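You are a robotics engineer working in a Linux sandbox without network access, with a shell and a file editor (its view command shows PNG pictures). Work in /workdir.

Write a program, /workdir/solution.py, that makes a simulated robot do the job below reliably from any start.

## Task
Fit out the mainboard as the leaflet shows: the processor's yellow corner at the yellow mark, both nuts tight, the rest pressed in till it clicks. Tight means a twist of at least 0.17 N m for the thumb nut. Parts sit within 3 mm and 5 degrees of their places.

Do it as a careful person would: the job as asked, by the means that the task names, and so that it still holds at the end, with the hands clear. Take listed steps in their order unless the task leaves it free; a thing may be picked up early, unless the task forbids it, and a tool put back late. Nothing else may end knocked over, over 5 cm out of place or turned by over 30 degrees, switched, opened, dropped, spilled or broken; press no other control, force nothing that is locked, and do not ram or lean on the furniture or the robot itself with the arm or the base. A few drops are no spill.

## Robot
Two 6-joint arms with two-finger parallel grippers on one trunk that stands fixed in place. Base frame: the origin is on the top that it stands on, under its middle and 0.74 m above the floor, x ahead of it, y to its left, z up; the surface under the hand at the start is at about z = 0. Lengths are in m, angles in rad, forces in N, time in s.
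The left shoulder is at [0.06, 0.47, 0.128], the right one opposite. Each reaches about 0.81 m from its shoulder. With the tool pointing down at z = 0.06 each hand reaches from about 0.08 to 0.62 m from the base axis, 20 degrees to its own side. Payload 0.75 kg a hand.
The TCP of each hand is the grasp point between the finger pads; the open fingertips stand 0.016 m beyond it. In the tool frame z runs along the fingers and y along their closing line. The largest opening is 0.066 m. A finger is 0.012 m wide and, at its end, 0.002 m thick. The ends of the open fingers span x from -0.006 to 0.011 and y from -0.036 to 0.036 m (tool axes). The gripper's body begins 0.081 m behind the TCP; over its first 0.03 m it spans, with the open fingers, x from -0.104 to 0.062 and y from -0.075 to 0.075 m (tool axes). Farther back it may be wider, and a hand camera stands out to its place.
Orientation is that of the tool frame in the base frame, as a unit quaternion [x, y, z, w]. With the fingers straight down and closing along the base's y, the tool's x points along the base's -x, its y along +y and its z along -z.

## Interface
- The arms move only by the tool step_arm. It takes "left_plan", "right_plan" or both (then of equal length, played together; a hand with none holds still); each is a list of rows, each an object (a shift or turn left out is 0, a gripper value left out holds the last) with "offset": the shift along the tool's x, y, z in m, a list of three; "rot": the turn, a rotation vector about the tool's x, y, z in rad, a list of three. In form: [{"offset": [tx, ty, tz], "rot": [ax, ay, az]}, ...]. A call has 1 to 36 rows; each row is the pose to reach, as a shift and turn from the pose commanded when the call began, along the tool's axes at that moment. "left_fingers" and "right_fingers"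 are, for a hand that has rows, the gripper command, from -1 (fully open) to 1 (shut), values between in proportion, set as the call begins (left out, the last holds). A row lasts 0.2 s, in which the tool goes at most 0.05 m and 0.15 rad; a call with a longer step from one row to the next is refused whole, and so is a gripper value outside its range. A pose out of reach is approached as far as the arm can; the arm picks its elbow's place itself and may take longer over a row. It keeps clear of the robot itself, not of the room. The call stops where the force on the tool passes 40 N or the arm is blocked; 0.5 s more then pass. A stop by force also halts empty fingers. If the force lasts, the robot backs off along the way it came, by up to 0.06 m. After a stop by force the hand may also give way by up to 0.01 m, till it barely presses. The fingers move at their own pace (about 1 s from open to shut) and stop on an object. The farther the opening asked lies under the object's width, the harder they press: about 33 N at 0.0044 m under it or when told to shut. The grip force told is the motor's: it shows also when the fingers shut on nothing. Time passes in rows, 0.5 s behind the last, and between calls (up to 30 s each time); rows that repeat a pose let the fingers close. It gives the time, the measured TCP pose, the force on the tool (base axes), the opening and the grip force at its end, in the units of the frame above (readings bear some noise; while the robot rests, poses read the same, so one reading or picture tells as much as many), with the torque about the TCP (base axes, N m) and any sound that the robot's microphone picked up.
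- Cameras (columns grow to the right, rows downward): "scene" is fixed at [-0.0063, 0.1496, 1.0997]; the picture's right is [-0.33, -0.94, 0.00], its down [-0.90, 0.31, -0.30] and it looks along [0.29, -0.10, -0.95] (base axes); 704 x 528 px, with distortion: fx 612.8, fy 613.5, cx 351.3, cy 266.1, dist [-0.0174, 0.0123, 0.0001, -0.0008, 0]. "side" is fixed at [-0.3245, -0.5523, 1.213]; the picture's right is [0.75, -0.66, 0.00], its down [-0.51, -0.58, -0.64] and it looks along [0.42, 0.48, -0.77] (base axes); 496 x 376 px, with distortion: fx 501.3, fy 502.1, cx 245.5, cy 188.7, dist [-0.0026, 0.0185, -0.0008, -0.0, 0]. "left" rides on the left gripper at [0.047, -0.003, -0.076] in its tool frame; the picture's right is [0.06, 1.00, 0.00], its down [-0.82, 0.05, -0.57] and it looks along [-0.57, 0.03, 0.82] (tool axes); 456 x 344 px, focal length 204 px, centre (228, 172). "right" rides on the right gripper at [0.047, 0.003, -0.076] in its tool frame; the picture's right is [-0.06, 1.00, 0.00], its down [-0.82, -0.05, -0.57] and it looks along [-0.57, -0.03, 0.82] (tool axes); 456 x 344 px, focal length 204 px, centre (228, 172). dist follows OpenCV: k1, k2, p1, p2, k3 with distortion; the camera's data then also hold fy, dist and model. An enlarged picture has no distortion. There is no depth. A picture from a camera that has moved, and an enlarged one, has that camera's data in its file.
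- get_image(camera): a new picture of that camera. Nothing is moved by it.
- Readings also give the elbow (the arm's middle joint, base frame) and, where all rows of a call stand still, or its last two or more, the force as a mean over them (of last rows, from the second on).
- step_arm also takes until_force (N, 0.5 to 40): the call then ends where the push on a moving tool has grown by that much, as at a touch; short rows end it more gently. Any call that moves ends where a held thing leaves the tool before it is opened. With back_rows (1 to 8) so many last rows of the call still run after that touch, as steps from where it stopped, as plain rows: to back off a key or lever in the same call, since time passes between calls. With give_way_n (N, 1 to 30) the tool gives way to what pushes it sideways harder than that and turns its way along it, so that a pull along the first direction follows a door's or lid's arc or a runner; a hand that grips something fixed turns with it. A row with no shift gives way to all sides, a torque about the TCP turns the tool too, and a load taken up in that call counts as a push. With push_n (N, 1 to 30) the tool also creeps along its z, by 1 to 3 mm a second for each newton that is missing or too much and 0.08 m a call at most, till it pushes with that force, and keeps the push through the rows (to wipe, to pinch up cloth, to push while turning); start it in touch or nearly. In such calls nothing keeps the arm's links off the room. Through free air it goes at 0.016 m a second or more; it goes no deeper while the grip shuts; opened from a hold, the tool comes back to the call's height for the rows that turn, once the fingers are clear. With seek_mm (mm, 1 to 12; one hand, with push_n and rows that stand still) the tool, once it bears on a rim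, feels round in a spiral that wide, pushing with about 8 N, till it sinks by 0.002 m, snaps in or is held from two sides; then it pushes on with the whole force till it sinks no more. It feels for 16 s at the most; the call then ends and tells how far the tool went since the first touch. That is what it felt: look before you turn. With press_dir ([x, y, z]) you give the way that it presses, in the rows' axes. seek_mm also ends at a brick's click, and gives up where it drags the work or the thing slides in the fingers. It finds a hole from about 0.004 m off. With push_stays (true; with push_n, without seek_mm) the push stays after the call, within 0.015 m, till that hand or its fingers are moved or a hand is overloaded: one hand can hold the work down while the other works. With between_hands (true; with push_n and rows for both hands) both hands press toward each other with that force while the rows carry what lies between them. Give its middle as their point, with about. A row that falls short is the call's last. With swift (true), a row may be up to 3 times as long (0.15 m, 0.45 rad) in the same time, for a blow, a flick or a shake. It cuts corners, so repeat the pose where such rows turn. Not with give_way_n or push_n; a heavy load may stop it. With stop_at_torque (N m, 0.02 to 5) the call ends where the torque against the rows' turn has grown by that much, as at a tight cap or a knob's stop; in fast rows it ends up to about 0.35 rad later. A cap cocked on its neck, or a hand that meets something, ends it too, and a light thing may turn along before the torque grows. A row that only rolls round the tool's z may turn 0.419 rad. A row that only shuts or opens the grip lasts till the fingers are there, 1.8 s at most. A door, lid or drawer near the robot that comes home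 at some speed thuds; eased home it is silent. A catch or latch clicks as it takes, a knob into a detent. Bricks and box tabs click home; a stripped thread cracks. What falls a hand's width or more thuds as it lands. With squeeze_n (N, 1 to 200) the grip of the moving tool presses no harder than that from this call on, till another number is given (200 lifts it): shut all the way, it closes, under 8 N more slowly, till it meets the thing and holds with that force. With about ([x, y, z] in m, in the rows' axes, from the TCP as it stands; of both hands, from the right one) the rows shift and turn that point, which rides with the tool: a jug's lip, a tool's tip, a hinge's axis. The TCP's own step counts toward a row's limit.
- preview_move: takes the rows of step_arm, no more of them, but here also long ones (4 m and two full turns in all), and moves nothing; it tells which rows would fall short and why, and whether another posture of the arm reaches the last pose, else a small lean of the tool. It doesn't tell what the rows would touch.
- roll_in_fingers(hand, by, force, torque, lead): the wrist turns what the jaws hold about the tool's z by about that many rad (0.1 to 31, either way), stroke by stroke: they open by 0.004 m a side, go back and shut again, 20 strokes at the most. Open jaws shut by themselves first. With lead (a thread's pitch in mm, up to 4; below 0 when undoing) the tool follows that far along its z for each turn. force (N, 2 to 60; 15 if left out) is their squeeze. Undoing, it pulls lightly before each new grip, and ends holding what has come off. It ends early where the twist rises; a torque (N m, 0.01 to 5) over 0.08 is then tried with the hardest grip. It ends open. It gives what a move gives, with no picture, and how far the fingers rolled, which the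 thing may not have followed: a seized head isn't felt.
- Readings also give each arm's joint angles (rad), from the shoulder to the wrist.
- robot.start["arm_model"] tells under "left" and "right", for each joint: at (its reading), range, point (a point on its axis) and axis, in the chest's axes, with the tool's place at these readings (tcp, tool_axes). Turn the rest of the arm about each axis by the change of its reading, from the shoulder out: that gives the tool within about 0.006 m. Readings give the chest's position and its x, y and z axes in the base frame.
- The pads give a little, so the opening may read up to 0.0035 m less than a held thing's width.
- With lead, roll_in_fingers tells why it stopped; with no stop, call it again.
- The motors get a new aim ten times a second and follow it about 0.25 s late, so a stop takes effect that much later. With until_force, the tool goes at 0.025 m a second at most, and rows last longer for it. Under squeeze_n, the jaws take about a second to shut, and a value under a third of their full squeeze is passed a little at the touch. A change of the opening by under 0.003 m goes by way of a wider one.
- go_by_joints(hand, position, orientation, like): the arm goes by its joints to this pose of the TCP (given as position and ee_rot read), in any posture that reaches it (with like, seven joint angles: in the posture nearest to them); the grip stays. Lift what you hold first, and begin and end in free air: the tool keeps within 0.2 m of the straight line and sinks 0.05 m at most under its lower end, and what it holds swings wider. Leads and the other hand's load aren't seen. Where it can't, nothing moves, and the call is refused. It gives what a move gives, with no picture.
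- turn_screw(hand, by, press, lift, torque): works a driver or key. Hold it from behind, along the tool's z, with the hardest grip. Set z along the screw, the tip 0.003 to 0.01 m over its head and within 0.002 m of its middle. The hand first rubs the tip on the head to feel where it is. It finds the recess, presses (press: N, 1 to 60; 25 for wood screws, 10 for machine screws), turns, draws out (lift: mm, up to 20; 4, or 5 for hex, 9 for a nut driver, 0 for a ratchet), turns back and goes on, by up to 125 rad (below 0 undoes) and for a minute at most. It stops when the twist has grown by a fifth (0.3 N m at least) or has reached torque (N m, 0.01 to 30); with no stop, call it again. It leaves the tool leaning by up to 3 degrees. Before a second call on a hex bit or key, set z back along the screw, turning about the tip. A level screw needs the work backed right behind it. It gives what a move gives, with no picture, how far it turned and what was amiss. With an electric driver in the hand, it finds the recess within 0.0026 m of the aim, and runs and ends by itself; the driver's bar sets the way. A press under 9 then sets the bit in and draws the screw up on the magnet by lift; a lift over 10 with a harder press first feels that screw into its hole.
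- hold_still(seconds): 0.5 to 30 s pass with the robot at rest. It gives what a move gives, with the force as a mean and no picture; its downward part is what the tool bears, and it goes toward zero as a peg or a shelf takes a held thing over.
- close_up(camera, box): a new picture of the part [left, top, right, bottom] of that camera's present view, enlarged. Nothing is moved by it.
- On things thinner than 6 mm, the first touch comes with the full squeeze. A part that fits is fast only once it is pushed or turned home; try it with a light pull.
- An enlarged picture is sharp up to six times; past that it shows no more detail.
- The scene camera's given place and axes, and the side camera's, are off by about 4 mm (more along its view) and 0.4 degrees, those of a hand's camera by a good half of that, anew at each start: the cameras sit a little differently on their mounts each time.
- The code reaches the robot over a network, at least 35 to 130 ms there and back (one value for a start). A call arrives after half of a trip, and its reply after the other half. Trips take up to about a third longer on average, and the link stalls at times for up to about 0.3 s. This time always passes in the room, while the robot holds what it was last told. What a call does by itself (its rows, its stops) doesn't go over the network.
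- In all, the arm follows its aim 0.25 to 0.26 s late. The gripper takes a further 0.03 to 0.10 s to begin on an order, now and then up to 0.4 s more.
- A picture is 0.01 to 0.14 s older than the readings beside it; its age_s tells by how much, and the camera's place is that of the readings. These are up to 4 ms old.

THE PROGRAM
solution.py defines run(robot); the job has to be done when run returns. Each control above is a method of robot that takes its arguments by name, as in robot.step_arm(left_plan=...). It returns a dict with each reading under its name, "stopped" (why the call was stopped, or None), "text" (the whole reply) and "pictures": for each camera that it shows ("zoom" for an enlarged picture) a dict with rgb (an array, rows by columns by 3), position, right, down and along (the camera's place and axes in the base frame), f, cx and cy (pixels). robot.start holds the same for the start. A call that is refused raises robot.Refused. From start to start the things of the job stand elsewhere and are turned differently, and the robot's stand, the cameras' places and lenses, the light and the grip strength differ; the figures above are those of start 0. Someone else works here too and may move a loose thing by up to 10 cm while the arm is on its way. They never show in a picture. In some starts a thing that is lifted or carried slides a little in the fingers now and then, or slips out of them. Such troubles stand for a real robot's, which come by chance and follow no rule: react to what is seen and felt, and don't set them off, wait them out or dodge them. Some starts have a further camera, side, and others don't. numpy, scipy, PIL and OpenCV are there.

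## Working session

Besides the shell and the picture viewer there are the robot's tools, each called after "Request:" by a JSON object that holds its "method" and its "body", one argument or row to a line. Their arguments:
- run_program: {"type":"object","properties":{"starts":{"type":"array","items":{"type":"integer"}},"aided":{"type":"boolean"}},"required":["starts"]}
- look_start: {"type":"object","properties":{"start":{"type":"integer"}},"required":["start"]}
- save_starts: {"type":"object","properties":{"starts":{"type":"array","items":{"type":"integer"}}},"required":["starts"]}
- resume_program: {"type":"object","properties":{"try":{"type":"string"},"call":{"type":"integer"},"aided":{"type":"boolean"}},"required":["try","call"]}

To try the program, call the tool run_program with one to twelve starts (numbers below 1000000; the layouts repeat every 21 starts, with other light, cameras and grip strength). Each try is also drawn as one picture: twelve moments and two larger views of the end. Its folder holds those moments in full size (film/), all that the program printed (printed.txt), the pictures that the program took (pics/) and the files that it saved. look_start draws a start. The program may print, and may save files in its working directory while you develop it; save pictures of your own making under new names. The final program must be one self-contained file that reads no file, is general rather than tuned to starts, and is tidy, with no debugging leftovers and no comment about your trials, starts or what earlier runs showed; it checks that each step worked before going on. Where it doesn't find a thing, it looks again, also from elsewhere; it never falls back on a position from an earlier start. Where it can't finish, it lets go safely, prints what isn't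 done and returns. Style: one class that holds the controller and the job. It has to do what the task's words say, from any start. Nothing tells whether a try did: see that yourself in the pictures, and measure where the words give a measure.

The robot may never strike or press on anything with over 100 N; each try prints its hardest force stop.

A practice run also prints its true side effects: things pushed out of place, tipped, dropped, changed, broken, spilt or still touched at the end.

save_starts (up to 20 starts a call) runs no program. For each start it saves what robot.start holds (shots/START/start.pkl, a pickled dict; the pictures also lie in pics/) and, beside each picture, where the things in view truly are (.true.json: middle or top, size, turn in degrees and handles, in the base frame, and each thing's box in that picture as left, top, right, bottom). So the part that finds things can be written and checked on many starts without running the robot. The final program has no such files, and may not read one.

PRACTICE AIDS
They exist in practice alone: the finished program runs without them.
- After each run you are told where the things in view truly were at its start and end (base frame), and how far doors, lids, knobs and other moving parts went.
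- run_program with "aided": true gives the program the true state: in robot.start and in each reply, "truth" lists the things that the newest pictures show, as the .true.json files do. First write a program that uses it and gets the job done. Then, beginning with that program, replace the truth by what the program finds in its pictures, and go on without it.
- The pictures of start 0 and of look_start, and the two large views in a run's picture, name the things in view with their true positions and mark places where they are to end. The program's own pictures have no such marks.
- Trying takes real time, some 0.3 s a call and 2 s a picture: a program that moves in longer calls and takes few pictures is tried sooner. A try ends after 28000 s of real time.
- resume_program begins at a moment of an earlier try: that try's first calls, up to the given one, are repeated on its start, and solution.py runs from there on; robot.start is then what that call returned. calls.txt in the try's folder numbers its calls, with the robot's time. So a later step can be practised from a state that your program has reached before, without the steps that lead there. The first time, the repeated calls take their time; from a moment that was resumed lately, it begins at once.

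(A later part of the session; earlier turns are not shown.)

```bash
cd /workdir && wc -l src/*.py tools/*.py && ls runs
```

```text
  185 src/a_geometry.py
   85 src/b_models.py
  199 src/c_vision.py
  123 src/d_arm.py
   64 src/e_parts.py
  134 src/f_motion.py
   85 src/g_seeing.py
  132 src/h_handling.py
   75 src/x_dev.py
   30 tools/base0.py
    6 tools/build.py
   15 tools/err.py
   25 tools/kin0.py
    6 tools/lay.py
   20 tools/lib.py
   83 tools/mock.py
   12 tools/mont.py
   19 tools/nv.py
   57 tools/parts.py
   13 tools/plot.py
  117 tools/pm.py
   16 tools/rc.py
   24 tools/rect.py
    8 tools/sh.py
 1533 total
002_start0
003_start1
004_start1
005_start11
005_start12
005_start2
005_start4
005_start9
006_start1
006_start3
007_start12
007_start3
007_start7
008_start7
009_start7
010_start0
010_start12
010_start3
010_start7
011_start0
011_start7
012_start0
012_start3
013_start0
014_start0
014_start4
015_start0
015_start4
016_start0
016_start3
017_start12
017_start4
017_start9
018_start4
019_start4
020_start12
020_start16
020_start4
021_start16
021_start4
```

```bash
cd /workdir && cat src/a_geometry.py src/b_models.py
```

```text
import functools
import itertools

import cv2
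import numpy as np
from scipy.spatial.transform import Rotation

MM = 1e-3
DEG = np.pi / 180
UP = np.array([0.0, 0.0, 1.0])


# ---------------------------------------------------------------- rigid poses

def turn(vector):
    return Rotation.from_rotvec(vector).as_matrix()


def pose(position=(0, 0, 0), rotation=np.eye(3)):
    T = np.zeros(np.broadcast_shapes(np.shape(position)[:-1], np.shape(rotation)[:-2]) + (4, 4))
    T[..., :3, 3], T[..., :3, :3], T[..., 3, 3] = position, rotation, 1
    return T


def flat_pose(x, y, z=0.0, yaw=0.0):
    return pose((x, y, z), turn(UP * yaw))


def inv(T):
    back = np.swapaxes(T[..., :3, :3], -1, -2)
    return pose(-(back @ T[..., :3, 3:])[..., 0], back)


def apply(T, points):
    return np.asarray(points) @ T[:3, :3].T + T[:3, 3]


def shifted(T, vector):
    return pose(T[..., :3, 3] + vector, T[..., :3, :3])


def nudged(T, step):
    """The pose shifted by step[:3] and turned about its own origin by step[3:], in the outer axes."""
    return pose(T[..., :3, 3] + step[..., :3], turn(step[..., 3:]) @ T[..., :3, :3])


def gap(A, B):
    """The step for which nudged(B, step) is A."""
    angle = Rotation.from_matrix(A[..., :3, :3] @ np.swapaxes(B[..., :3, :3], -1, -2)).as_rotvec()
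    return np.concatenate([A[..., :3, 3] - B[..., :3, 3], angle], -1)


def lever(arm):
    """The matrix that turns a step at one point of a rigid body into the step at a point `arm` farther on."""
    return np.block([[np.eye(3), np.cross(np.eye(3), arm).T], [np.zeros((3, 3)), np.eye(3)]])


def yaw_of(T):
    return np.arctan2(T[1, 0], T[0, 0])


def norm(v):
    return np.linalg.norm(v, axis=-1)


# ---------------------------------------------------------------- shapes

# Colour as seen beside a table of brightness 200, and how far the log of the brightness may stray.
COLOURS = {
    "table": ((200, 200, 200), 0.3), "white": ((190, 190, 190), 0.5), "metal": ((125, 125, 125), 0.65),
    "black": ((44, 44, 45), 0.5), "foam": ((62, 62, 68), 0.45), "blue": ((44, 70, 111), 0.35),
    "gold": ((135, 107, 39), 0.55), "yellow": ((205, 168, 38), 0.55), "orange": ((190, 96, 36), 0.6),
    "red": ((85, 15, 12), 0.65), "green": ((28, 110, 46), 0.55), "moss": ((42, 88, 56), 0.5),
    "purple": ((85, 44, 128), 0.55), "copper": ((125, 84, 52), 0.5), "pins": ((96, 80, 44), 0.5),
    "bore": ((48, 30, 8), 0.7), "navy": ((14, 17, 25), 0.55), "mirror": ((27, 46, 76), 0.5),
    "hidden": ((0, 0, 0), 9.0),
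}
COLOUR_ID = {name: i for i, name in enumerate(COLOURS)}
TABLE, HIDDEN = COLOUR_ID["table"], COLOUR_ID["hidden"]


def prism(outline, z0, z1, colour, smooth=False):
    outline = np.asarray(outline, float)
    return np.c_[outline, np.full(len(outline), z0)], np.c_[outline, np.full(len(outline), z1)], colour, smooth


def slab(x0, x1, y0, y1, z0, z1, colour):
    return prism([(x0, y0), (x1, y0), (x1, y1), (x0, y1)], z0, z1, colour)


def block(x, y, width, depth, z0, z1, colour):
    return slab(x - width / 2, x + width / 2, y - depth / 2, y + depth / 2, z0, z1, colour)


def disc(x, y, radius, z0, z1, colour, sides=16):
    a = np.arange(sides) * 2 * np.pi / sides
    r = radius * (1 + 3.3 / sides ** 2)
    return prism(np.c_[x + r * np.cos(a), y + r * np.sin(a)], z0, z1, colour, True)


def taper(lower, upper):
    """A solid that runs from the bottom outline of one prism to the top outline of another."""
    return lower[0], upper[1], lower[2], lower[3]


class Shape:
    """A rigid thing made of convex solids, given in mm. A colour "a/b" is a on top and b on the sides."""

    def __init__(self, solids):
        corners, planes, self.first, edges, colours = [], [], [], [], []
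        for low, high, colour, smooth in solids:
            n, v, p = len(low), len(corners), len(planes)
            low, high = low * MM, high * MM
            corners += [*low, *high]
            sides = np.cross(np.roll(low, -1, 0) - low, high - low)
            normals = np.vstack([sides / norm(sides)[:, None], -UP, UP])
            planes += list(np.c_[normals, np.sum(normals * np.vstack([low, low[0], high[0]]), 1)])
            self.first.append(p)
            top, _, side = colour.partition("/")
            colours += [COLOUR_ID[side or top]] * (n + 1) + [COLOUR_ID[top]]
            for i in range(n):
                j = (i + 1) % n
                edges += [(v + i, v + j, p + i, p + n, 0), (v + n + i, v + n + j, p + i, p + n + 1, 0),
                          (v + j, v + n + j, p + i, p + j, smooth)]
        self.solids = solids
        self.corners, self.planes = np.array(corners), np.array(planes)
        self.edges, self.colours = np.array(edges, int), np.array(colours)
        self.last = self.first[1:] + [len(planes)]
        self.bounds = np.array([(np.vstack(s[:2]).min(0), np.vstack(s[:2]).max(0)) for s in solids]) * MM
        self.low, self.high = self.corners.min(0), self.corners.max(0)
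        self.middle = (self.low + self.high) / 2

    def cast(self, origin, rays):
        """How far along each ray the shape is first met, and on which of its planes."""
        far, which = np.full(len(rays), np.inf), np.zeros(len(rays), int)
        towards = self.bounds.mean(1) - origin
        reach = norm(self.bounds[:, 1] - self.bounds[:, 0]) / 2
        near = (towards @ (rays / norm(rays)[:, None]).T) ** 2 > (norm(towards) ** 2 - reach ** 2)[:, None]
        room = self.planes[:, 3] - self.planes[:, :3] @ origin
        for mask, a, b in zip(near, self.first, self.last):
            i = np.flatnonzero(mask)
            if not len(i):
                continue
            slope = rays[i] @ self.planes[a:b, :3].T + 1e-12
            t = room[a:b] / slope
            enter = np.where(slope < 0, t, -np.inf)
            start = enter.max(1)
            hit = (start < np.where(slope > 0, t, np.inf).min(1)) & (start > 0) & (start < far[i])
            far[i[hit]], which[i[hit]] = start[hit], a + enter[hit].argmax(1)
        return far, which

    def distance(self, points, limit):
        """The least distance from the points to the shape (a lower bound), or the limit if that is less."""
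        points = points[np.all((points > self.low - limit) & (points < self.high + limit), 1)]
        if len(points):
            boxed = norm(np.maximum(np.maximum(self.bounds[:, 0] - points[:, None],
                                               points[:, None] - self.bounds[:, 1]), 0))
            for k in np.flatnonzero(boxed.min(0) < limit):
                near = boxed[:, k] < limit
                planes = self.planes[self.first[k]:self.last[k]]
                beyond = (points[near] @ planes[:, :3].T - planes[:, 3]).max(1)
                limit = np.where(beyond > 0, np.maximum(beyond, boxed[near, k]), beyond).min(initial=limit)
        return limit

    def skin(self, spacing):
        """Points on the sides of the solids, at most `spacing` mm apart."""
        points = []
        for low, high, _, _ in self.solids:
            for share in np.linspace(0, 1, 2 + int(norm(high - low).max() / spacing)):
                ring = low + (high - low) * share
                for a, b in zip(ring, np.roll(ring, -1, 0)):
                    points += list(np.linspace(a, b, 1 + int(norm(b - a) / spacing), endpoint=False))
        return np.array(points) * MM


def cast(things, origin, rays):
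    """Distance, colour, normal and number of what each ray meets first among (shape, pose) pairs."""
    far, colour = np.full(len(rays), np.inf), np.full(len(rays), TABLE)
    normal, number = np.zeros((len(rays), 3)), np.full(len(rays), -1)
    for k, (shape, T) in enumerate(things):
        t, which = shape.cast(apply(inv(T), origin), rays @ T[:3, :3])
        hit = t < far
        far[hit], colour[hit], number[hit] = t[hit], shape.colours[which[hit]], k
        normal[hit] = shape.planes[which[hit], :3] @ T[:3, :3].T
    return far, colour, normal, number


# ---------------------------------------------------------------- the kit (mm)

SIDES = (-1, 1)


def board_solids():
    """The board on its rig; x and y run as on the leaflet's view from above."""
    solids = [block(0, 0, 200, 200, 0, 7.6, "white/metal"), block(0, 0, 180, 180, 18.4, 20, "blue"),
              block(-22, 22, 44.1, 44.1, 20, 22.8, "black/navy"), block(-22, 22, 34.9, 34.9, 22.8, 22.9, "pins"),
              prism([(-54, -10), (-44.9, -10), (-54, -0.9)], 20, 20.1, "yellow"),
              block(37, -69, 19.8, 19.8, 20, 21.8, "black/navy"),
              block(73, -68, 16.7, 9.3, 20, 33, "metal/mirror"), block(73, -68, 14.4, 7, 33, 33.05, "navy"),
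              block(21, -30, 4.8, 4.8, 20, 22.3, "white/metal"), disc(21, -30, 1, 22.3, 27.2, "gold", 6)]
    solids += [block(-80, y, 19.8, 20.8, 20, 35.6, "metal/mirror") for y in (5, 32, 59)]
    solids += [block(x, 18, 8.7, 135.7, 20, 26.9, "black/navy") for x in (45, 75)]
    solids += [block(-36, y, 87.7, 8.7, 20, 26.9, "black/navy") for y in (-48, -76)]
    for a in SIDES:
        solids += [disc(84 * a, 84 * b, 3.1, 20, 21.1, "metal", 12) for b in SIDES]
        solids += [disc(-22 + a * (11.5 + 7.5 * k), 81.1, 2.85, 20, 25.6, "metal/mirror", 8) for k in range(4)]
        solids += [block(-22 + 21.05 * a, 22, 2, 44.1, 22.8, 25.7, "black/navy")]
        solids += [block(-22 + 15.5 * b, 22 + 21.05 * a, 13.1, 2, 22.8, 25.7, "black/navy") for b in SIDES]
        solids += [disc(-22, 22 + 43 * a, 5.4, 20, 30.6, "metal/mirror"),
                   disc(-22, 22 + 43 * a, 2.4, 30.6, 51.5, "metal", 12)]
    return solids


BOARD = Shape(board_solids())
HOLDER = Shape([block(0, 0, 119.8, 223.8, 0.6, 16, "foam"), block(46, 30, 13, 5.5, 16, 16.05, "navy")]
               + [block(0, y, 84, 3.25, 16, 16.05, "navy") for y in (-60, -100)]
               + [block(x, 30, 3.25, 132, 16, 16.05, "navy") for x in (-30, 10)])
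REST = Shape([block(0, 0, 32, 24, -14, 0, "copper")])
PROCESSOR = Shape([block(0, 0, 37.6, 37.6, 0, 1.3, "moss"), block(0, 0, 29.9, 29.9, 1.3, 6, "metal"),
                   prism([(-14.9, -14.9), (-5.3, -14.9), (-14.9, -5.3)], 6, 6.05, "yellow")])
COOLER = Shape([block(0, 0, 52, 51.7, 4.5, 9.5, "copper"), block(0, 0, 52, 51.7, 9.5, 36.5, "metal"),
                block(0, 0, 21.6, 104, 2.8, 5, "metal")]
               + [disc(0, 43 * a, 3.3, 5, 5.05, "metal", 12) for a in SIDES]
               + [disc(20 * a, 20 * b, 1.4, 36.5, 42.7, "metal", 6) for a in SIDES for b in SIDES])
NUT = Shape([disc(0, 0, 12.05, 5.4, 15.8, "gold", 24), disc(0, 0, 9, 0, 5.4, "gold"),
             disc(0, 0, 2.82, 15.8, 15.85, "bore", 12)])
FAN = Shape([block(0, 0, 49.8, 49.8, 0.1, 14.9, "black"), disc(0, 0, 9.75, 14.9, 15, "orange")]
            + [disc(20 * a, 20 * b, 2.3, 14.9, 14.95, "navy", 10) for a in SIDES for b in SIDES])
BEEPER = Shape([disc(0, 0, 6.92, 0, 12.5, "black", 20), disc(0, 0, 4.5, 12.5, 13.05, "white/black"),
                disc(0, 0, 1.08, 13.05, 13.1, "black", 8)])
SINK = Shape([block(0, 0, 27.9, 27.9, 0.2, 2.2, "black"), block(0, 0, 27.9, 27.9, 2.2, 4.7, "gold")]
             + [block((k - 3.5) * 3.79, 0, 1.47, 27.9, 4.7, 16.9, "gold") for k in range(8)])
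MEMORY = Shape([block(0, 0, 6.8, 132.8, 6.3, 36, "red"), slab(-3.5, 3.5, -61.2, -47.2, 10, 36.1, "white"),
                block(0, 0, 1.3, 128, 0, 6.3, "gold")]
               + [block(0, 20.25 + 7.03 * k, 7.2, 2.1, 27.7, 36.2, "black") for k in range(6)])
STICK = Shape([block(0, 0, 17.8, 7.8, 12, 47, "yellow"), block(0, 0, 12, 4.5, 0, 12, "metal")])


def card_shape(board, shroud, port):
    return Shape([slab(-45.8, 45.8, -0.6, 0.6, 6.1, 50, board), slab(-27.6, 43.5, -4.05, 4.05, 6.4, 47.7, shroud),
                  slab(-47.1, -45.9, -8, 8, 8.2, 56, "metal"), slab(-45.9, -30, -5.9, 5.9, 20.3, 36, port),
                  slab(-39.9, -8.3, -0.6, 0.6, 0, 6.1, "gold"), slab(-5.3, 39.9, -0.6, 0.6, 0, 6.1, "gold")])


NETWORK_CARD, SOUND_CARD = card_shape("moss", "green", "metal"), card_shape("purple", "purple", "black")

ARM_BASE = Shape([disc(0, 0, 108, 0, 22, "hidden"), disc(0, 0, 85, 22, 175, "hidden")])

# Cross-sections of a finger in tool axes: z, the span in x, and the span in y beyond half the opening.
FINGER = [(-72, -20, 20, 7, 27), (-50, -28, 28, 6.7, 26), (-23, -18, 16.5, 4, 15), (16, -3, 6.5, 0, 1.5)]
HAND_BODY = Shape([slab(-18, 21, -75, 75, -98, -72, "hidden"), slab(40, 62, -12, 12, -96, -70, "hidden"),
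                   slab(-112, 30, -26, 26, -138, -93, "hidden"), slab(-27, 27, -35, 35, -225, -138, "hidden")])


def fingers(opening, grow=0.0):
    solids, half = [], opening / MM / 2
    for side in SIDES:
        cuts = [slab(x0 - grow, x1 + grow, *sorted((side * (half + y0 - grow), side * (half + y1 + grow))),
                     z + grow * (z > 0), z + grow * (z > 0), "hidden") for z, x0, x1, y0, y1 in FINGER]
        solids += [taper(a, b) for a, b in zip(cuts, cuts[1:])]
    return Shape(solids)


@functools.lru_cache(maxsize=None)
def cached_skin(opening, spacing):
    return np.vstack([fingers(opening * MM).skin(spacing), HAND_BODY.skin(3 * spacing)])


def hand_skin(opening, spacing):
    return cached_skin(round(opening / MM), spacing)
```

```bash
cd /workdir && cat src/c_vision.py src/d_arm.py
```

```text
# ---------------------------------------------------------------- pictures

def tone(rgb):
    """Chroma and log brightness of white-balanced colours."""
    lifted = rgb + 7.0
    total = lifted.sum(-1)
    return lifted / total[..., None] - 1 / 3, np.log(total / 3)


CHROMA, BRIGHTNESS = tone(np.array([c for c, _ in COLOURS.values()], float))
STRAY = np.array([s for _, s in COLOURS.values()])


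def chroma_misfit(chroma, colour):
    """Squared, scaled distance of a chroma from that of a colour, which may be paler or deeper."""
    wanted = CHROMA[colour]
    size = np.sum(wanted * wanted, -1)
    depth = np.clip(np.sum(chroma * wanted, -1) / (size + 1e-9), 0.55, 1.5)
    return np.sum((chroma - depth[..., None] * wanted) ** 2, -1) / (0.035 ** 2 + 0.03 * size)


def tint_of(rgb):
    """The colour cast of a picture, from its bright, nearly grey pixels."""
    pixels = rgb.reshape(-1, 3)[::7] + 1.0
    total = pixels.sum(1)
    grey = (total > np.percentile(total, 60)) & (pixels.max(1) < 250)
    grey &= abs(pixels / total[:, None] - 1 / 3).max(1) < 0.07
    tint = np.median(pixels[grey], 0) if grey.any() else np.ones(3)
    return tint / tint.mean()


class View:
    """A picture with its camera. The camera's z looks ahead, its x to the right and its y down."""

    def __init__(self, picture, tint=(1, 1, 1)):
        self.rgb = picture["rgb"].astype(np.float32) / np.float32(tint)
        self.size = np.array(self.rgb.shape[1::-1])
        self.f, self.centre = picture["f"], np.array([picture["cx"], picture["cy"]])
        axes = np.array([picture["right"], picture["down"], picture["along"]]).T
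        self.pose = pose(picture["position"], Rotation.from_matrix(axes).as_matrix())

    def project(self, points):
        local = apply(inv(self.pose), points)
        return self.centre + self.f * local[..., :2] / np.maximum(local[..., 2:], 1e-4)

    def rays(self, pixels):
        flat = (np.asarray(pixels) - self.centre) / self.f
        return np.concatenate([flat, np.ones_like(flat[..., :1])], -1) @ self.pose[:3, :3].T

    def on_level(self, pixels, z):
        rays = self.rays(pixels)
        return self.pose[:3, 3] + rays * (z - self.pose[2, 3]) / np.minimum(rays[..., 2:], -1e-6)

    def holds(self, pixels, margin=0):
        return np.all((pixels >= margin) & (pixels <= self.size - margin), -1)

    def sample(self, pixels):
        at = (pixels - 0.5).astype(np.float32)
        return cv2.remap(self.rgb, at[..., 0], at[..., 1], cv2.INTER_LINEAR, borderMode=cv2.BORDER_REPLICATE)


class Outline:
    """Points on the edges of a thing that a view should show, with the colours on both sides."""

    def __init__(self, view, shape, T, others=(), spacing=5.0):
        eye = view.pose[:3, 3]
        facing = shape.planes[:, :3] @ apply(inv(T), eye) > shape.planes[:, 3]
        front = facing[shape.edges[:, 2]].astype(int) + facing[shape.edges[:, 3]]
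        edges = shape.edges[(front == 1) | ((front == 2) & (shape.edges[:, 4] == 0))]
        ends = apply(T, shape.corners)[edges[:, :2]]
        depth = np.maximum(apply(inv(view.pose), ends)[..., 2].min(1), 0.03)
        length = np.minimum(norm(np.diff(view.project(ends), axis=1)[:, 0]),
                            view.f * norm(ends[:, 1] - ends[:, 0]) / depth)
        count = np.floor(length / spacing + np.arange(len(edges)) * 0.618 % 1).astype(int)
        edge = np.repeat(np.arange(len(edges)), count)
        share = (np.arange(len(edge)) - np.repeat(np.cumsum(count) - count, count) + 0.5) / count[edge]
        along = (ends[:, 1] - ends[:, 0])[edge]
        points = ends[edge, 0] + along * share[:, None]
        pixels = view.project(points)
        keep = view.holds(pixels, 4)
        edge, share, along, points, pixels = (a[keep] for a in (edge, share, along, points, pixels))
        tangent = view.project(points + along * 1e-3) - pixels
        across = tangent[:, ::-1] * (1, -1) / (norm(tangent)[:, None] + 1e-12)
        rays = np.vstack([points - eye, view.rays(pixels - 1.3 * across), view.rays(pixels + 1.3 * across)])
        far, colour, normal, _ = (a.reshape(3, len(points), *a.shape[1:])
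                                  for a in cast([(shape, T), *others], eye, rays))
        crease = colour[1] == colour[2]
        keep = ((far[0] > 1 - 0.3 * MM / norm(points - eye)) & (colour[1:] != HIDDEN).all(0)
                & ~(crease & (np.sum(normal[1] * normal[2], 1) > 0.7)))
        self.view, self.ends, self.share = view, edges[edge[keep], :2], share[keep]
        self.points, self.pixels, self.across = points[keep], pixels[keep], across[keep]
        self.sides = colour[1:, keep]
        contrast = (norm(CHROMA[self.sides[0]] - CHROMA[self.sides[1]]) / 0.1
                    + abs(BRIGHTNESS[self.sides[0]] - BRIGHTNESS[self.sides[1]]))
        self.weight = np.clip(contrast, 0.25, 1)

    def search(self, reach, most=4):
        """The best colour steps across each point: their offsets in pixels and how well they suit."""
        steps = np.arange(-reach - 3, reach + 4)
        line = self.pixels[:, None] + steps[:, None] * self.across[:, None]
        tangent = self.across[:, None, ::-1] * (1, -1)
        rgb = sum(self.view.sample(line + k * tangent) for k in (-2, -1, 0, 1, 2)) / 5
        slope = norm(rgb[:, 2:] - rgb[:, :-2])
        before, here, after = slope[:, 1:-3], slope[:, 2:-2], slope[:, 3:-1]
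        chroma, bright = tone(rgb)
        a, b = self.sides[:, :, None]
        hue = (np.exp(-0.5 * chroma_misfit(chroma[:, 1:-5], a)) + 0.1) * \
              (np.exp(-0.5 * chroma_misfit(chroma[:, 5:-1], b)) + 0.1) / 1.21
        step = bright[:, 5:-1] - bright[:, 1:-5] - BRIGHTNESS[b] + BRIGHTNESS[a]
        shade = np.exp(-0.5 * step ** 2 / (STRAY[a] ** 2 + STRAY[b] ** 2))
        faint = 8 + 0.12 * rgb[:, 3:-3].mean(2)
        merit = hue * shade * here ** 2 / (here ** 2 + faint ** 2) * ((here > before) & (here >= after))
        offset = steps[3:-3] + 0.5 * (before - after) / np.minimum(before - 2 * here + after, -1e-6)
        best = np.argsort(-merit, 1)[:, :most]
        merit = np.take_along_axis(merit, best, 1)
        return np.where(merit > 0, np.take_along_axis(offset, best, 1), 0), merit

    def slopes(self):
        """Pixels across the edge for each metre that a point moves."""
        local = apply(inv(self.view.pose), self.points)
        inner = np.c_[self.across, -np.sum(self.across * local[:, :2], 1) / local[:, 2]]
        return (self.view.f / local[:, 2:] * inner) @ self.view.pose[:3, :3].T


class Fit:
    """The pose of a thing that best explains its edges in some views, near a guess.

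    spread holds, as columns, the steps of one standard deviation that the guess may be off by.
    score is the share of the expected edges that were found; covariance tells what is left unsure.
    """

    def __init__(self, views, shape, guess, spread, others=(), tries=400):
        self.pose, self.score, self.count, self.covariance = guess, 0.0, 0, spread @ spread.T
        random = np.random.RandomState(0)
        self.state = state = np.zeros(spread.shape[1])
        for stage in range(4):
            wide = stage < 2 and tries > 0
            slopes, offsets, merits, weights = [], [], [], []
            for view in views:
                outline = Outline(view, shape, self.pose, others, 8.0 if wide else 4.0)
                if not len(outline.points):
                    continue
                slope = outline.slopes()
                slope = np.c_[slope, np.cross(outline.points - self.pose[:3, 3], slope)] @ spread
                reach = int(np.clip(2.5 * np.percentile(norm(slope), 80) / (1 + 2 * stage), 5, 45)) if wide else 4
                offset, merit = outline.search(reach, 6 if wide else 2)
                slopes.append(slope), offsets.append(offset), merits.append(merit), weights.append(outline.weight)
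            if sum(map(len, slopes)) < 8:
                self.score = 0.0
                return
            self.slope, self.offset, self.merit, self.weight = map(np.concatenate, (slopes, offsets, merits, weights))
            self.offset += (self.slope @ state)[:, None]
            self.trust = min(0.35, 60 / self.weight.sum())
            starts, blurs = state[None], (1.2, 0.8, 0.6, 0.6)
            if wide:
                blur = float(np.clip(np.percentile(norm(self.slope), 80) / (3 + 6 * stage), 1.5, 6))
                starts = state + np.vstack([0 * state, random.randn(tries, len(state)) / (1 + 2 * stage)])
                starts = starts[np.r_[0, np.argsort(-self.likelihood(starts, blur))[:14]]]
                blurs = np.geomspace(blur, 1.0, 8)
            for blur in blurs:
                starts, firmness = self.improve(starts, blur)
            best = np.argmax(self.likelihood(starts, blur))
            state = starts[best]
            self.pose = nudged(guess, spread @ state)
        self.covariance = spread @ np.linalg.inv(firmness[best]) @ spread.T
        self.count = self.weight.sum()
        self.score = np.minimum(2 * self.pulls(state[None], 0.9)[1].max(2)[0], 1) @ self.weight / self.count
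        self.state = state

    def pulls(self, states, blur):
        miss = self.offset - (states @ self.slope.T)[:, :, None]
        return miss, self.merit * np.exp(-0.5 * (miss / blur) ** 2)

    def likelihood(self, states, blur):
        found = np.log(0.08 + self.pulls(states, blur)[1].sum(2)) @ self.weight
        return self.trust * found - 0.5 * np.sum(states ** 2, 1)

    def improve(self, states, blur):
        miss, pull = self.pulls(states, blur)
        pull = pull / (0.08 + pull.sum(2, keepdims=True)) * (self.weight * self.trust / blur ** 2)[:, None]
        firmness = np.eye(states.shape[1]) + (self.slope.T * pull.sum(2)[:, None]) @ self.slope
        force = np.sum(pull * miss, 2) @ self.slope - states
        return states + np.linalg.solve(firmness, force[..., None])[..., 0], firmness


def spread(shift, angle, rise=None, lean=None):
    """Standard deviations (mm, degrees) of a pose: sideways, in yaw, in height and in tilt."""
    rise, lean = shift if rise is None else rise, angle if lean is None else lean
    return np.diag([shift * MM, shift * MM, rise * MM, lean * DEG, lean * DEG, angle * DEG])


def locate(view, shape, guess, doubt, others, tries):
    """A fit in one view that puts little trust in how large the thing looks."""
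    slack = np.r_[0.025 * (apply(guess, shape.middle) - view.pose[:3, 3]), 0, 0, 0]
    fit = Fit([view], shape, guess, np.c_[doubt, slack], others, tries)
    fit.seen, fit.pose = fit.pose, nudged(fit.pose, -slack * fit.state[-1])
    return fit


# ---------------------------------------------------------------- arms

class Arm:
    """The kinematics of one arm, and what has been learnt of the errors in its readings.

    Angles are those that the readings imply. The errors are a shift of the base (3), offsets of the
    joints (6) and a step of the camera on its mount (6); they are fitted to sightings of the board.
    """

    DOUBT = np.r_[12 * MM, 12 * MM, 7 * MM, 0.035, 0.012, 0.012, 0.08, 0.04, 0.04, [2.7 * MM] * 3, [0.3 * DEG] * 3]
    NOISE = np.diag([0.6 * MM] * 3 + [0.15 * DEG] * 3) ** 2
    PLAY = np.array([0.005, 0.0095, 0.0055, 0.001, 0.001, 0.004])
    STIFFNESS = np.array([43, 250, 230, 50, 85, 10])

    def __init__(self, hand, start):
        self.hand, model = hand, start["arm_model"][hand]
        T, points, limits = pose(start["chest position"]), [], []
        for at, span, point, axis in zip(*(np.array(model[key]) for key in ("at", "range", "point", "axis"))):
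            if span[1] > span[0]:
                points.append(apply(T, point))
                limits.append(np.sort(span * np.sign(np.sum(T[:3, :3] @ axis))))
                T = T @ pose(point, turn(-at * axis / norm(axis))) @ pose(-point)
        self.shoulder, self.upper = points[1], (points[2] - points[1]) * (1, 0, 1)
        self.forearm, self.palm = norm(points[4] - points[2]), norm(apply(T, model["tcp"]) - points[4])
        self.low, self.high = np.array(limits).T
        self.errors, self.covariance, self.sightings = np.zeros(15), np.diag(self.DOUBT ** 2), []
        self.read(start)
        self.lens = View(start["pictures"][hand])
        self.mount = inv(self.forward(self.angles)) @ self.lens.pose
        self.sag = np.array([0, 0.014, 0.010, 0, 0, 0])
        self.aim = self.angles - self.sag
        self.load, self.grasp = None, None

    def read(self, reply):
        rotation = Rotation.from_quat(reply[self.hand + "_ee_rot"]).as_matrix()
        self.angles = self.inverse(pose(reply[self.hand + "_position"], rotation))
        self.opening, self.squeeze = reply[self.hand + "_opening"], reply[self.hand + "_grip_force"]
        self.force = np.array(reply.get(self.hand + "_mean force", reply[self.hand + "_force"]))

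    def elbow(self, angles):
        return self.shoulder + Rotation.from_euler("ZY", angles[..., :2]).as_matrix() @ self.upper

    def forward(self, angles):
        forearm = Rotation.from_euler("ZY", np.stack([angles[..., 0], angles[..., 1] + angles[..., 2]], -1))
        rotation = (forearm * Rotation.from_euler("ZYZ", angles[..., 3:])).as_matrix()
        return pose(self.elbow(angles) + self.forearm * forearm.apply(UP) + self.palm * rotation[..., 2], rotation)

    def inverse(self, T):
        """The angles with the elbow up and the wrist bent forward; out of reach, the elbow passes its limit."""
        wrist = T[..., :3, 3] - self.palm * T[..., :3, 2] - self.shoulder
        upper, lean, length = norm(self.upper), np.arctan2(self.upper[0], self.upper[2]), norm(wrist)
        bend = np.arccos(np.clip((length ** 2 - upper ** 2 - self.forearm ** 2) / (2 * upper * self.forearm), -1, 1))
        waist = np.arctan2(wrist[..., 1], wrist[..., 0])
        pitch = (np.arctan2(norm(wrist[..., :2]), wrist[..., 2])
                 - np.arctan2(self.forearm * np.sin(bend), upper + self.forearm * np.cos(bend)))
        forearm = Rotation.from_euler("ZY", np.stack([waist, pitch + bend], -1)).as_matrix()
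        R = np.swapaxes(forearm, -1, -2) @ T[..., :3, :3]
        return np.stack([waist, pitch - lean, bend + lean, np.arctan2(R[..., 1, 2], R[..., 0, 2]),
                         np.arccos(np.clip(R[..., 2, 2], -1, 1)), np.arctan2(R[..., 2, 1], -R[..., 2, 0])], -1)

    def tool(self, angles=None, errors=None):
        """Where the tool truly is."""
        angles, errors = self.angles if angles is None else angles, self.errors if errors is None else errors
        return shifted(self.forward(angles + errors[3:9]), errors[:3])

    def camera(self, angles=None, errors=None):
        errors = self.errors if errors is None else errors
        return self.tool(angles, errors) @ nudged(self.mount, errors[9:])

    def view(self):
        self.lens.pose = self.camera()
        return self.lens

    def solve(self, T):
        """The angles that bring the tool truly to T."""
        return self.inverse(shifted(T, -self.errors[:3])) - self.errors[3:9]

    def straight(self, start, goal):
        """The angles along a straight way of the tool."""
        step = gap(goal, start)
        return self.solve(nudged(start, np.linspace(0, step, 2 + int(norm(step[:3]) / 0.01 + norm(step[3:]) / 0.05))[1:]))

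    def rising(self, T, height):
        """The angles on the way straight up from T to this height, as far as the arm goes."""
        path = self.solve(shifted(T, UP * np.arange(0, max(height - T[2, 3], 1e-6), 0.01)[:, None]))
        return path[:1 + np.cumprod(self.room(path[1:]) > 0.03).sum()] if len(path) > 1 else path

    def aims(self, path, wrench):
        """The commands for a list of angles: each joint is led by its play and by what it yields to the wrench."""
        recent = path[1:] - path[np.maximum(np.arange(1, len(path)) - 3, 0)]
        return path[1:] - self.sag + self.PLAY * np.clip(recent / 0.002, -1, 1) + self.give(wrench)

    def give(self, wrench):
        """How far the commands must lead the joints for the tool to push with this wrench."""
        return wrench @ gap(self.forward(self.angles + 1e-6 * np.eye(6)), self.forward(self.angles)).T / 1e-6 / self.STIFFNESS

    def room(self, angles):
        """How far (rad) the angles stay inside the range in which the arm moves well."""
        low = np.maximum(self.low, [-2.0, -1.5, 0.5, -2.2, 0.3, -3.0])
        both = np.stack([angles, angles + self.errors[3:9]])
        return np.minimum(both - low, np.minimum(self.high, [2.0, 1.2, 2.9, 2.2, 2.2, 3.0]) - both).min((0, -1))

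    def slopes(self, angles):
        here = self.camera(angles)
        return np.stack([gap(self.camera(angles, self.errors + 1e-6 * e), here) for e in np.eye(15)], -1) / 1e-6

    def camera_doubt(self, angles):
        slopes = self.slopes(angles)
        return slopes @ self.covariance @ slopes.T + self.NOISE

    def learn(self, angles, camera, covariance):
        """Takes in that the camera was found at this pose, and fits the errors anew."""
        self.sightings.append((angles, camera, np.linalg.inv(covariance + self.NOISE)))
        angles, cameras, firmness = map(np.array, zip(*self.sightings))
        for step in range(4):
            miss, slopes = gap(cameras, self.camera(angles)), self.slopes(angles)
            weight = 1 / (1 + (step > 1) * np.einsum("ni,nij,nj->n", miss, firmness, miss) / 20)
            pull = np.einsum("n,nik,nij->nkj", weight, slopes, firmness)
            self.covariance = np.linalg.inv(np.diag(self.DOUBT ** -2.0) + (pull @ slopes).sum(0))
            self.errors = self.errors + self.covariance @ (np.einsum("nkj,nj->k", pull, miss)
                                                           - self.errors / self.DOUBT ** 2)
```

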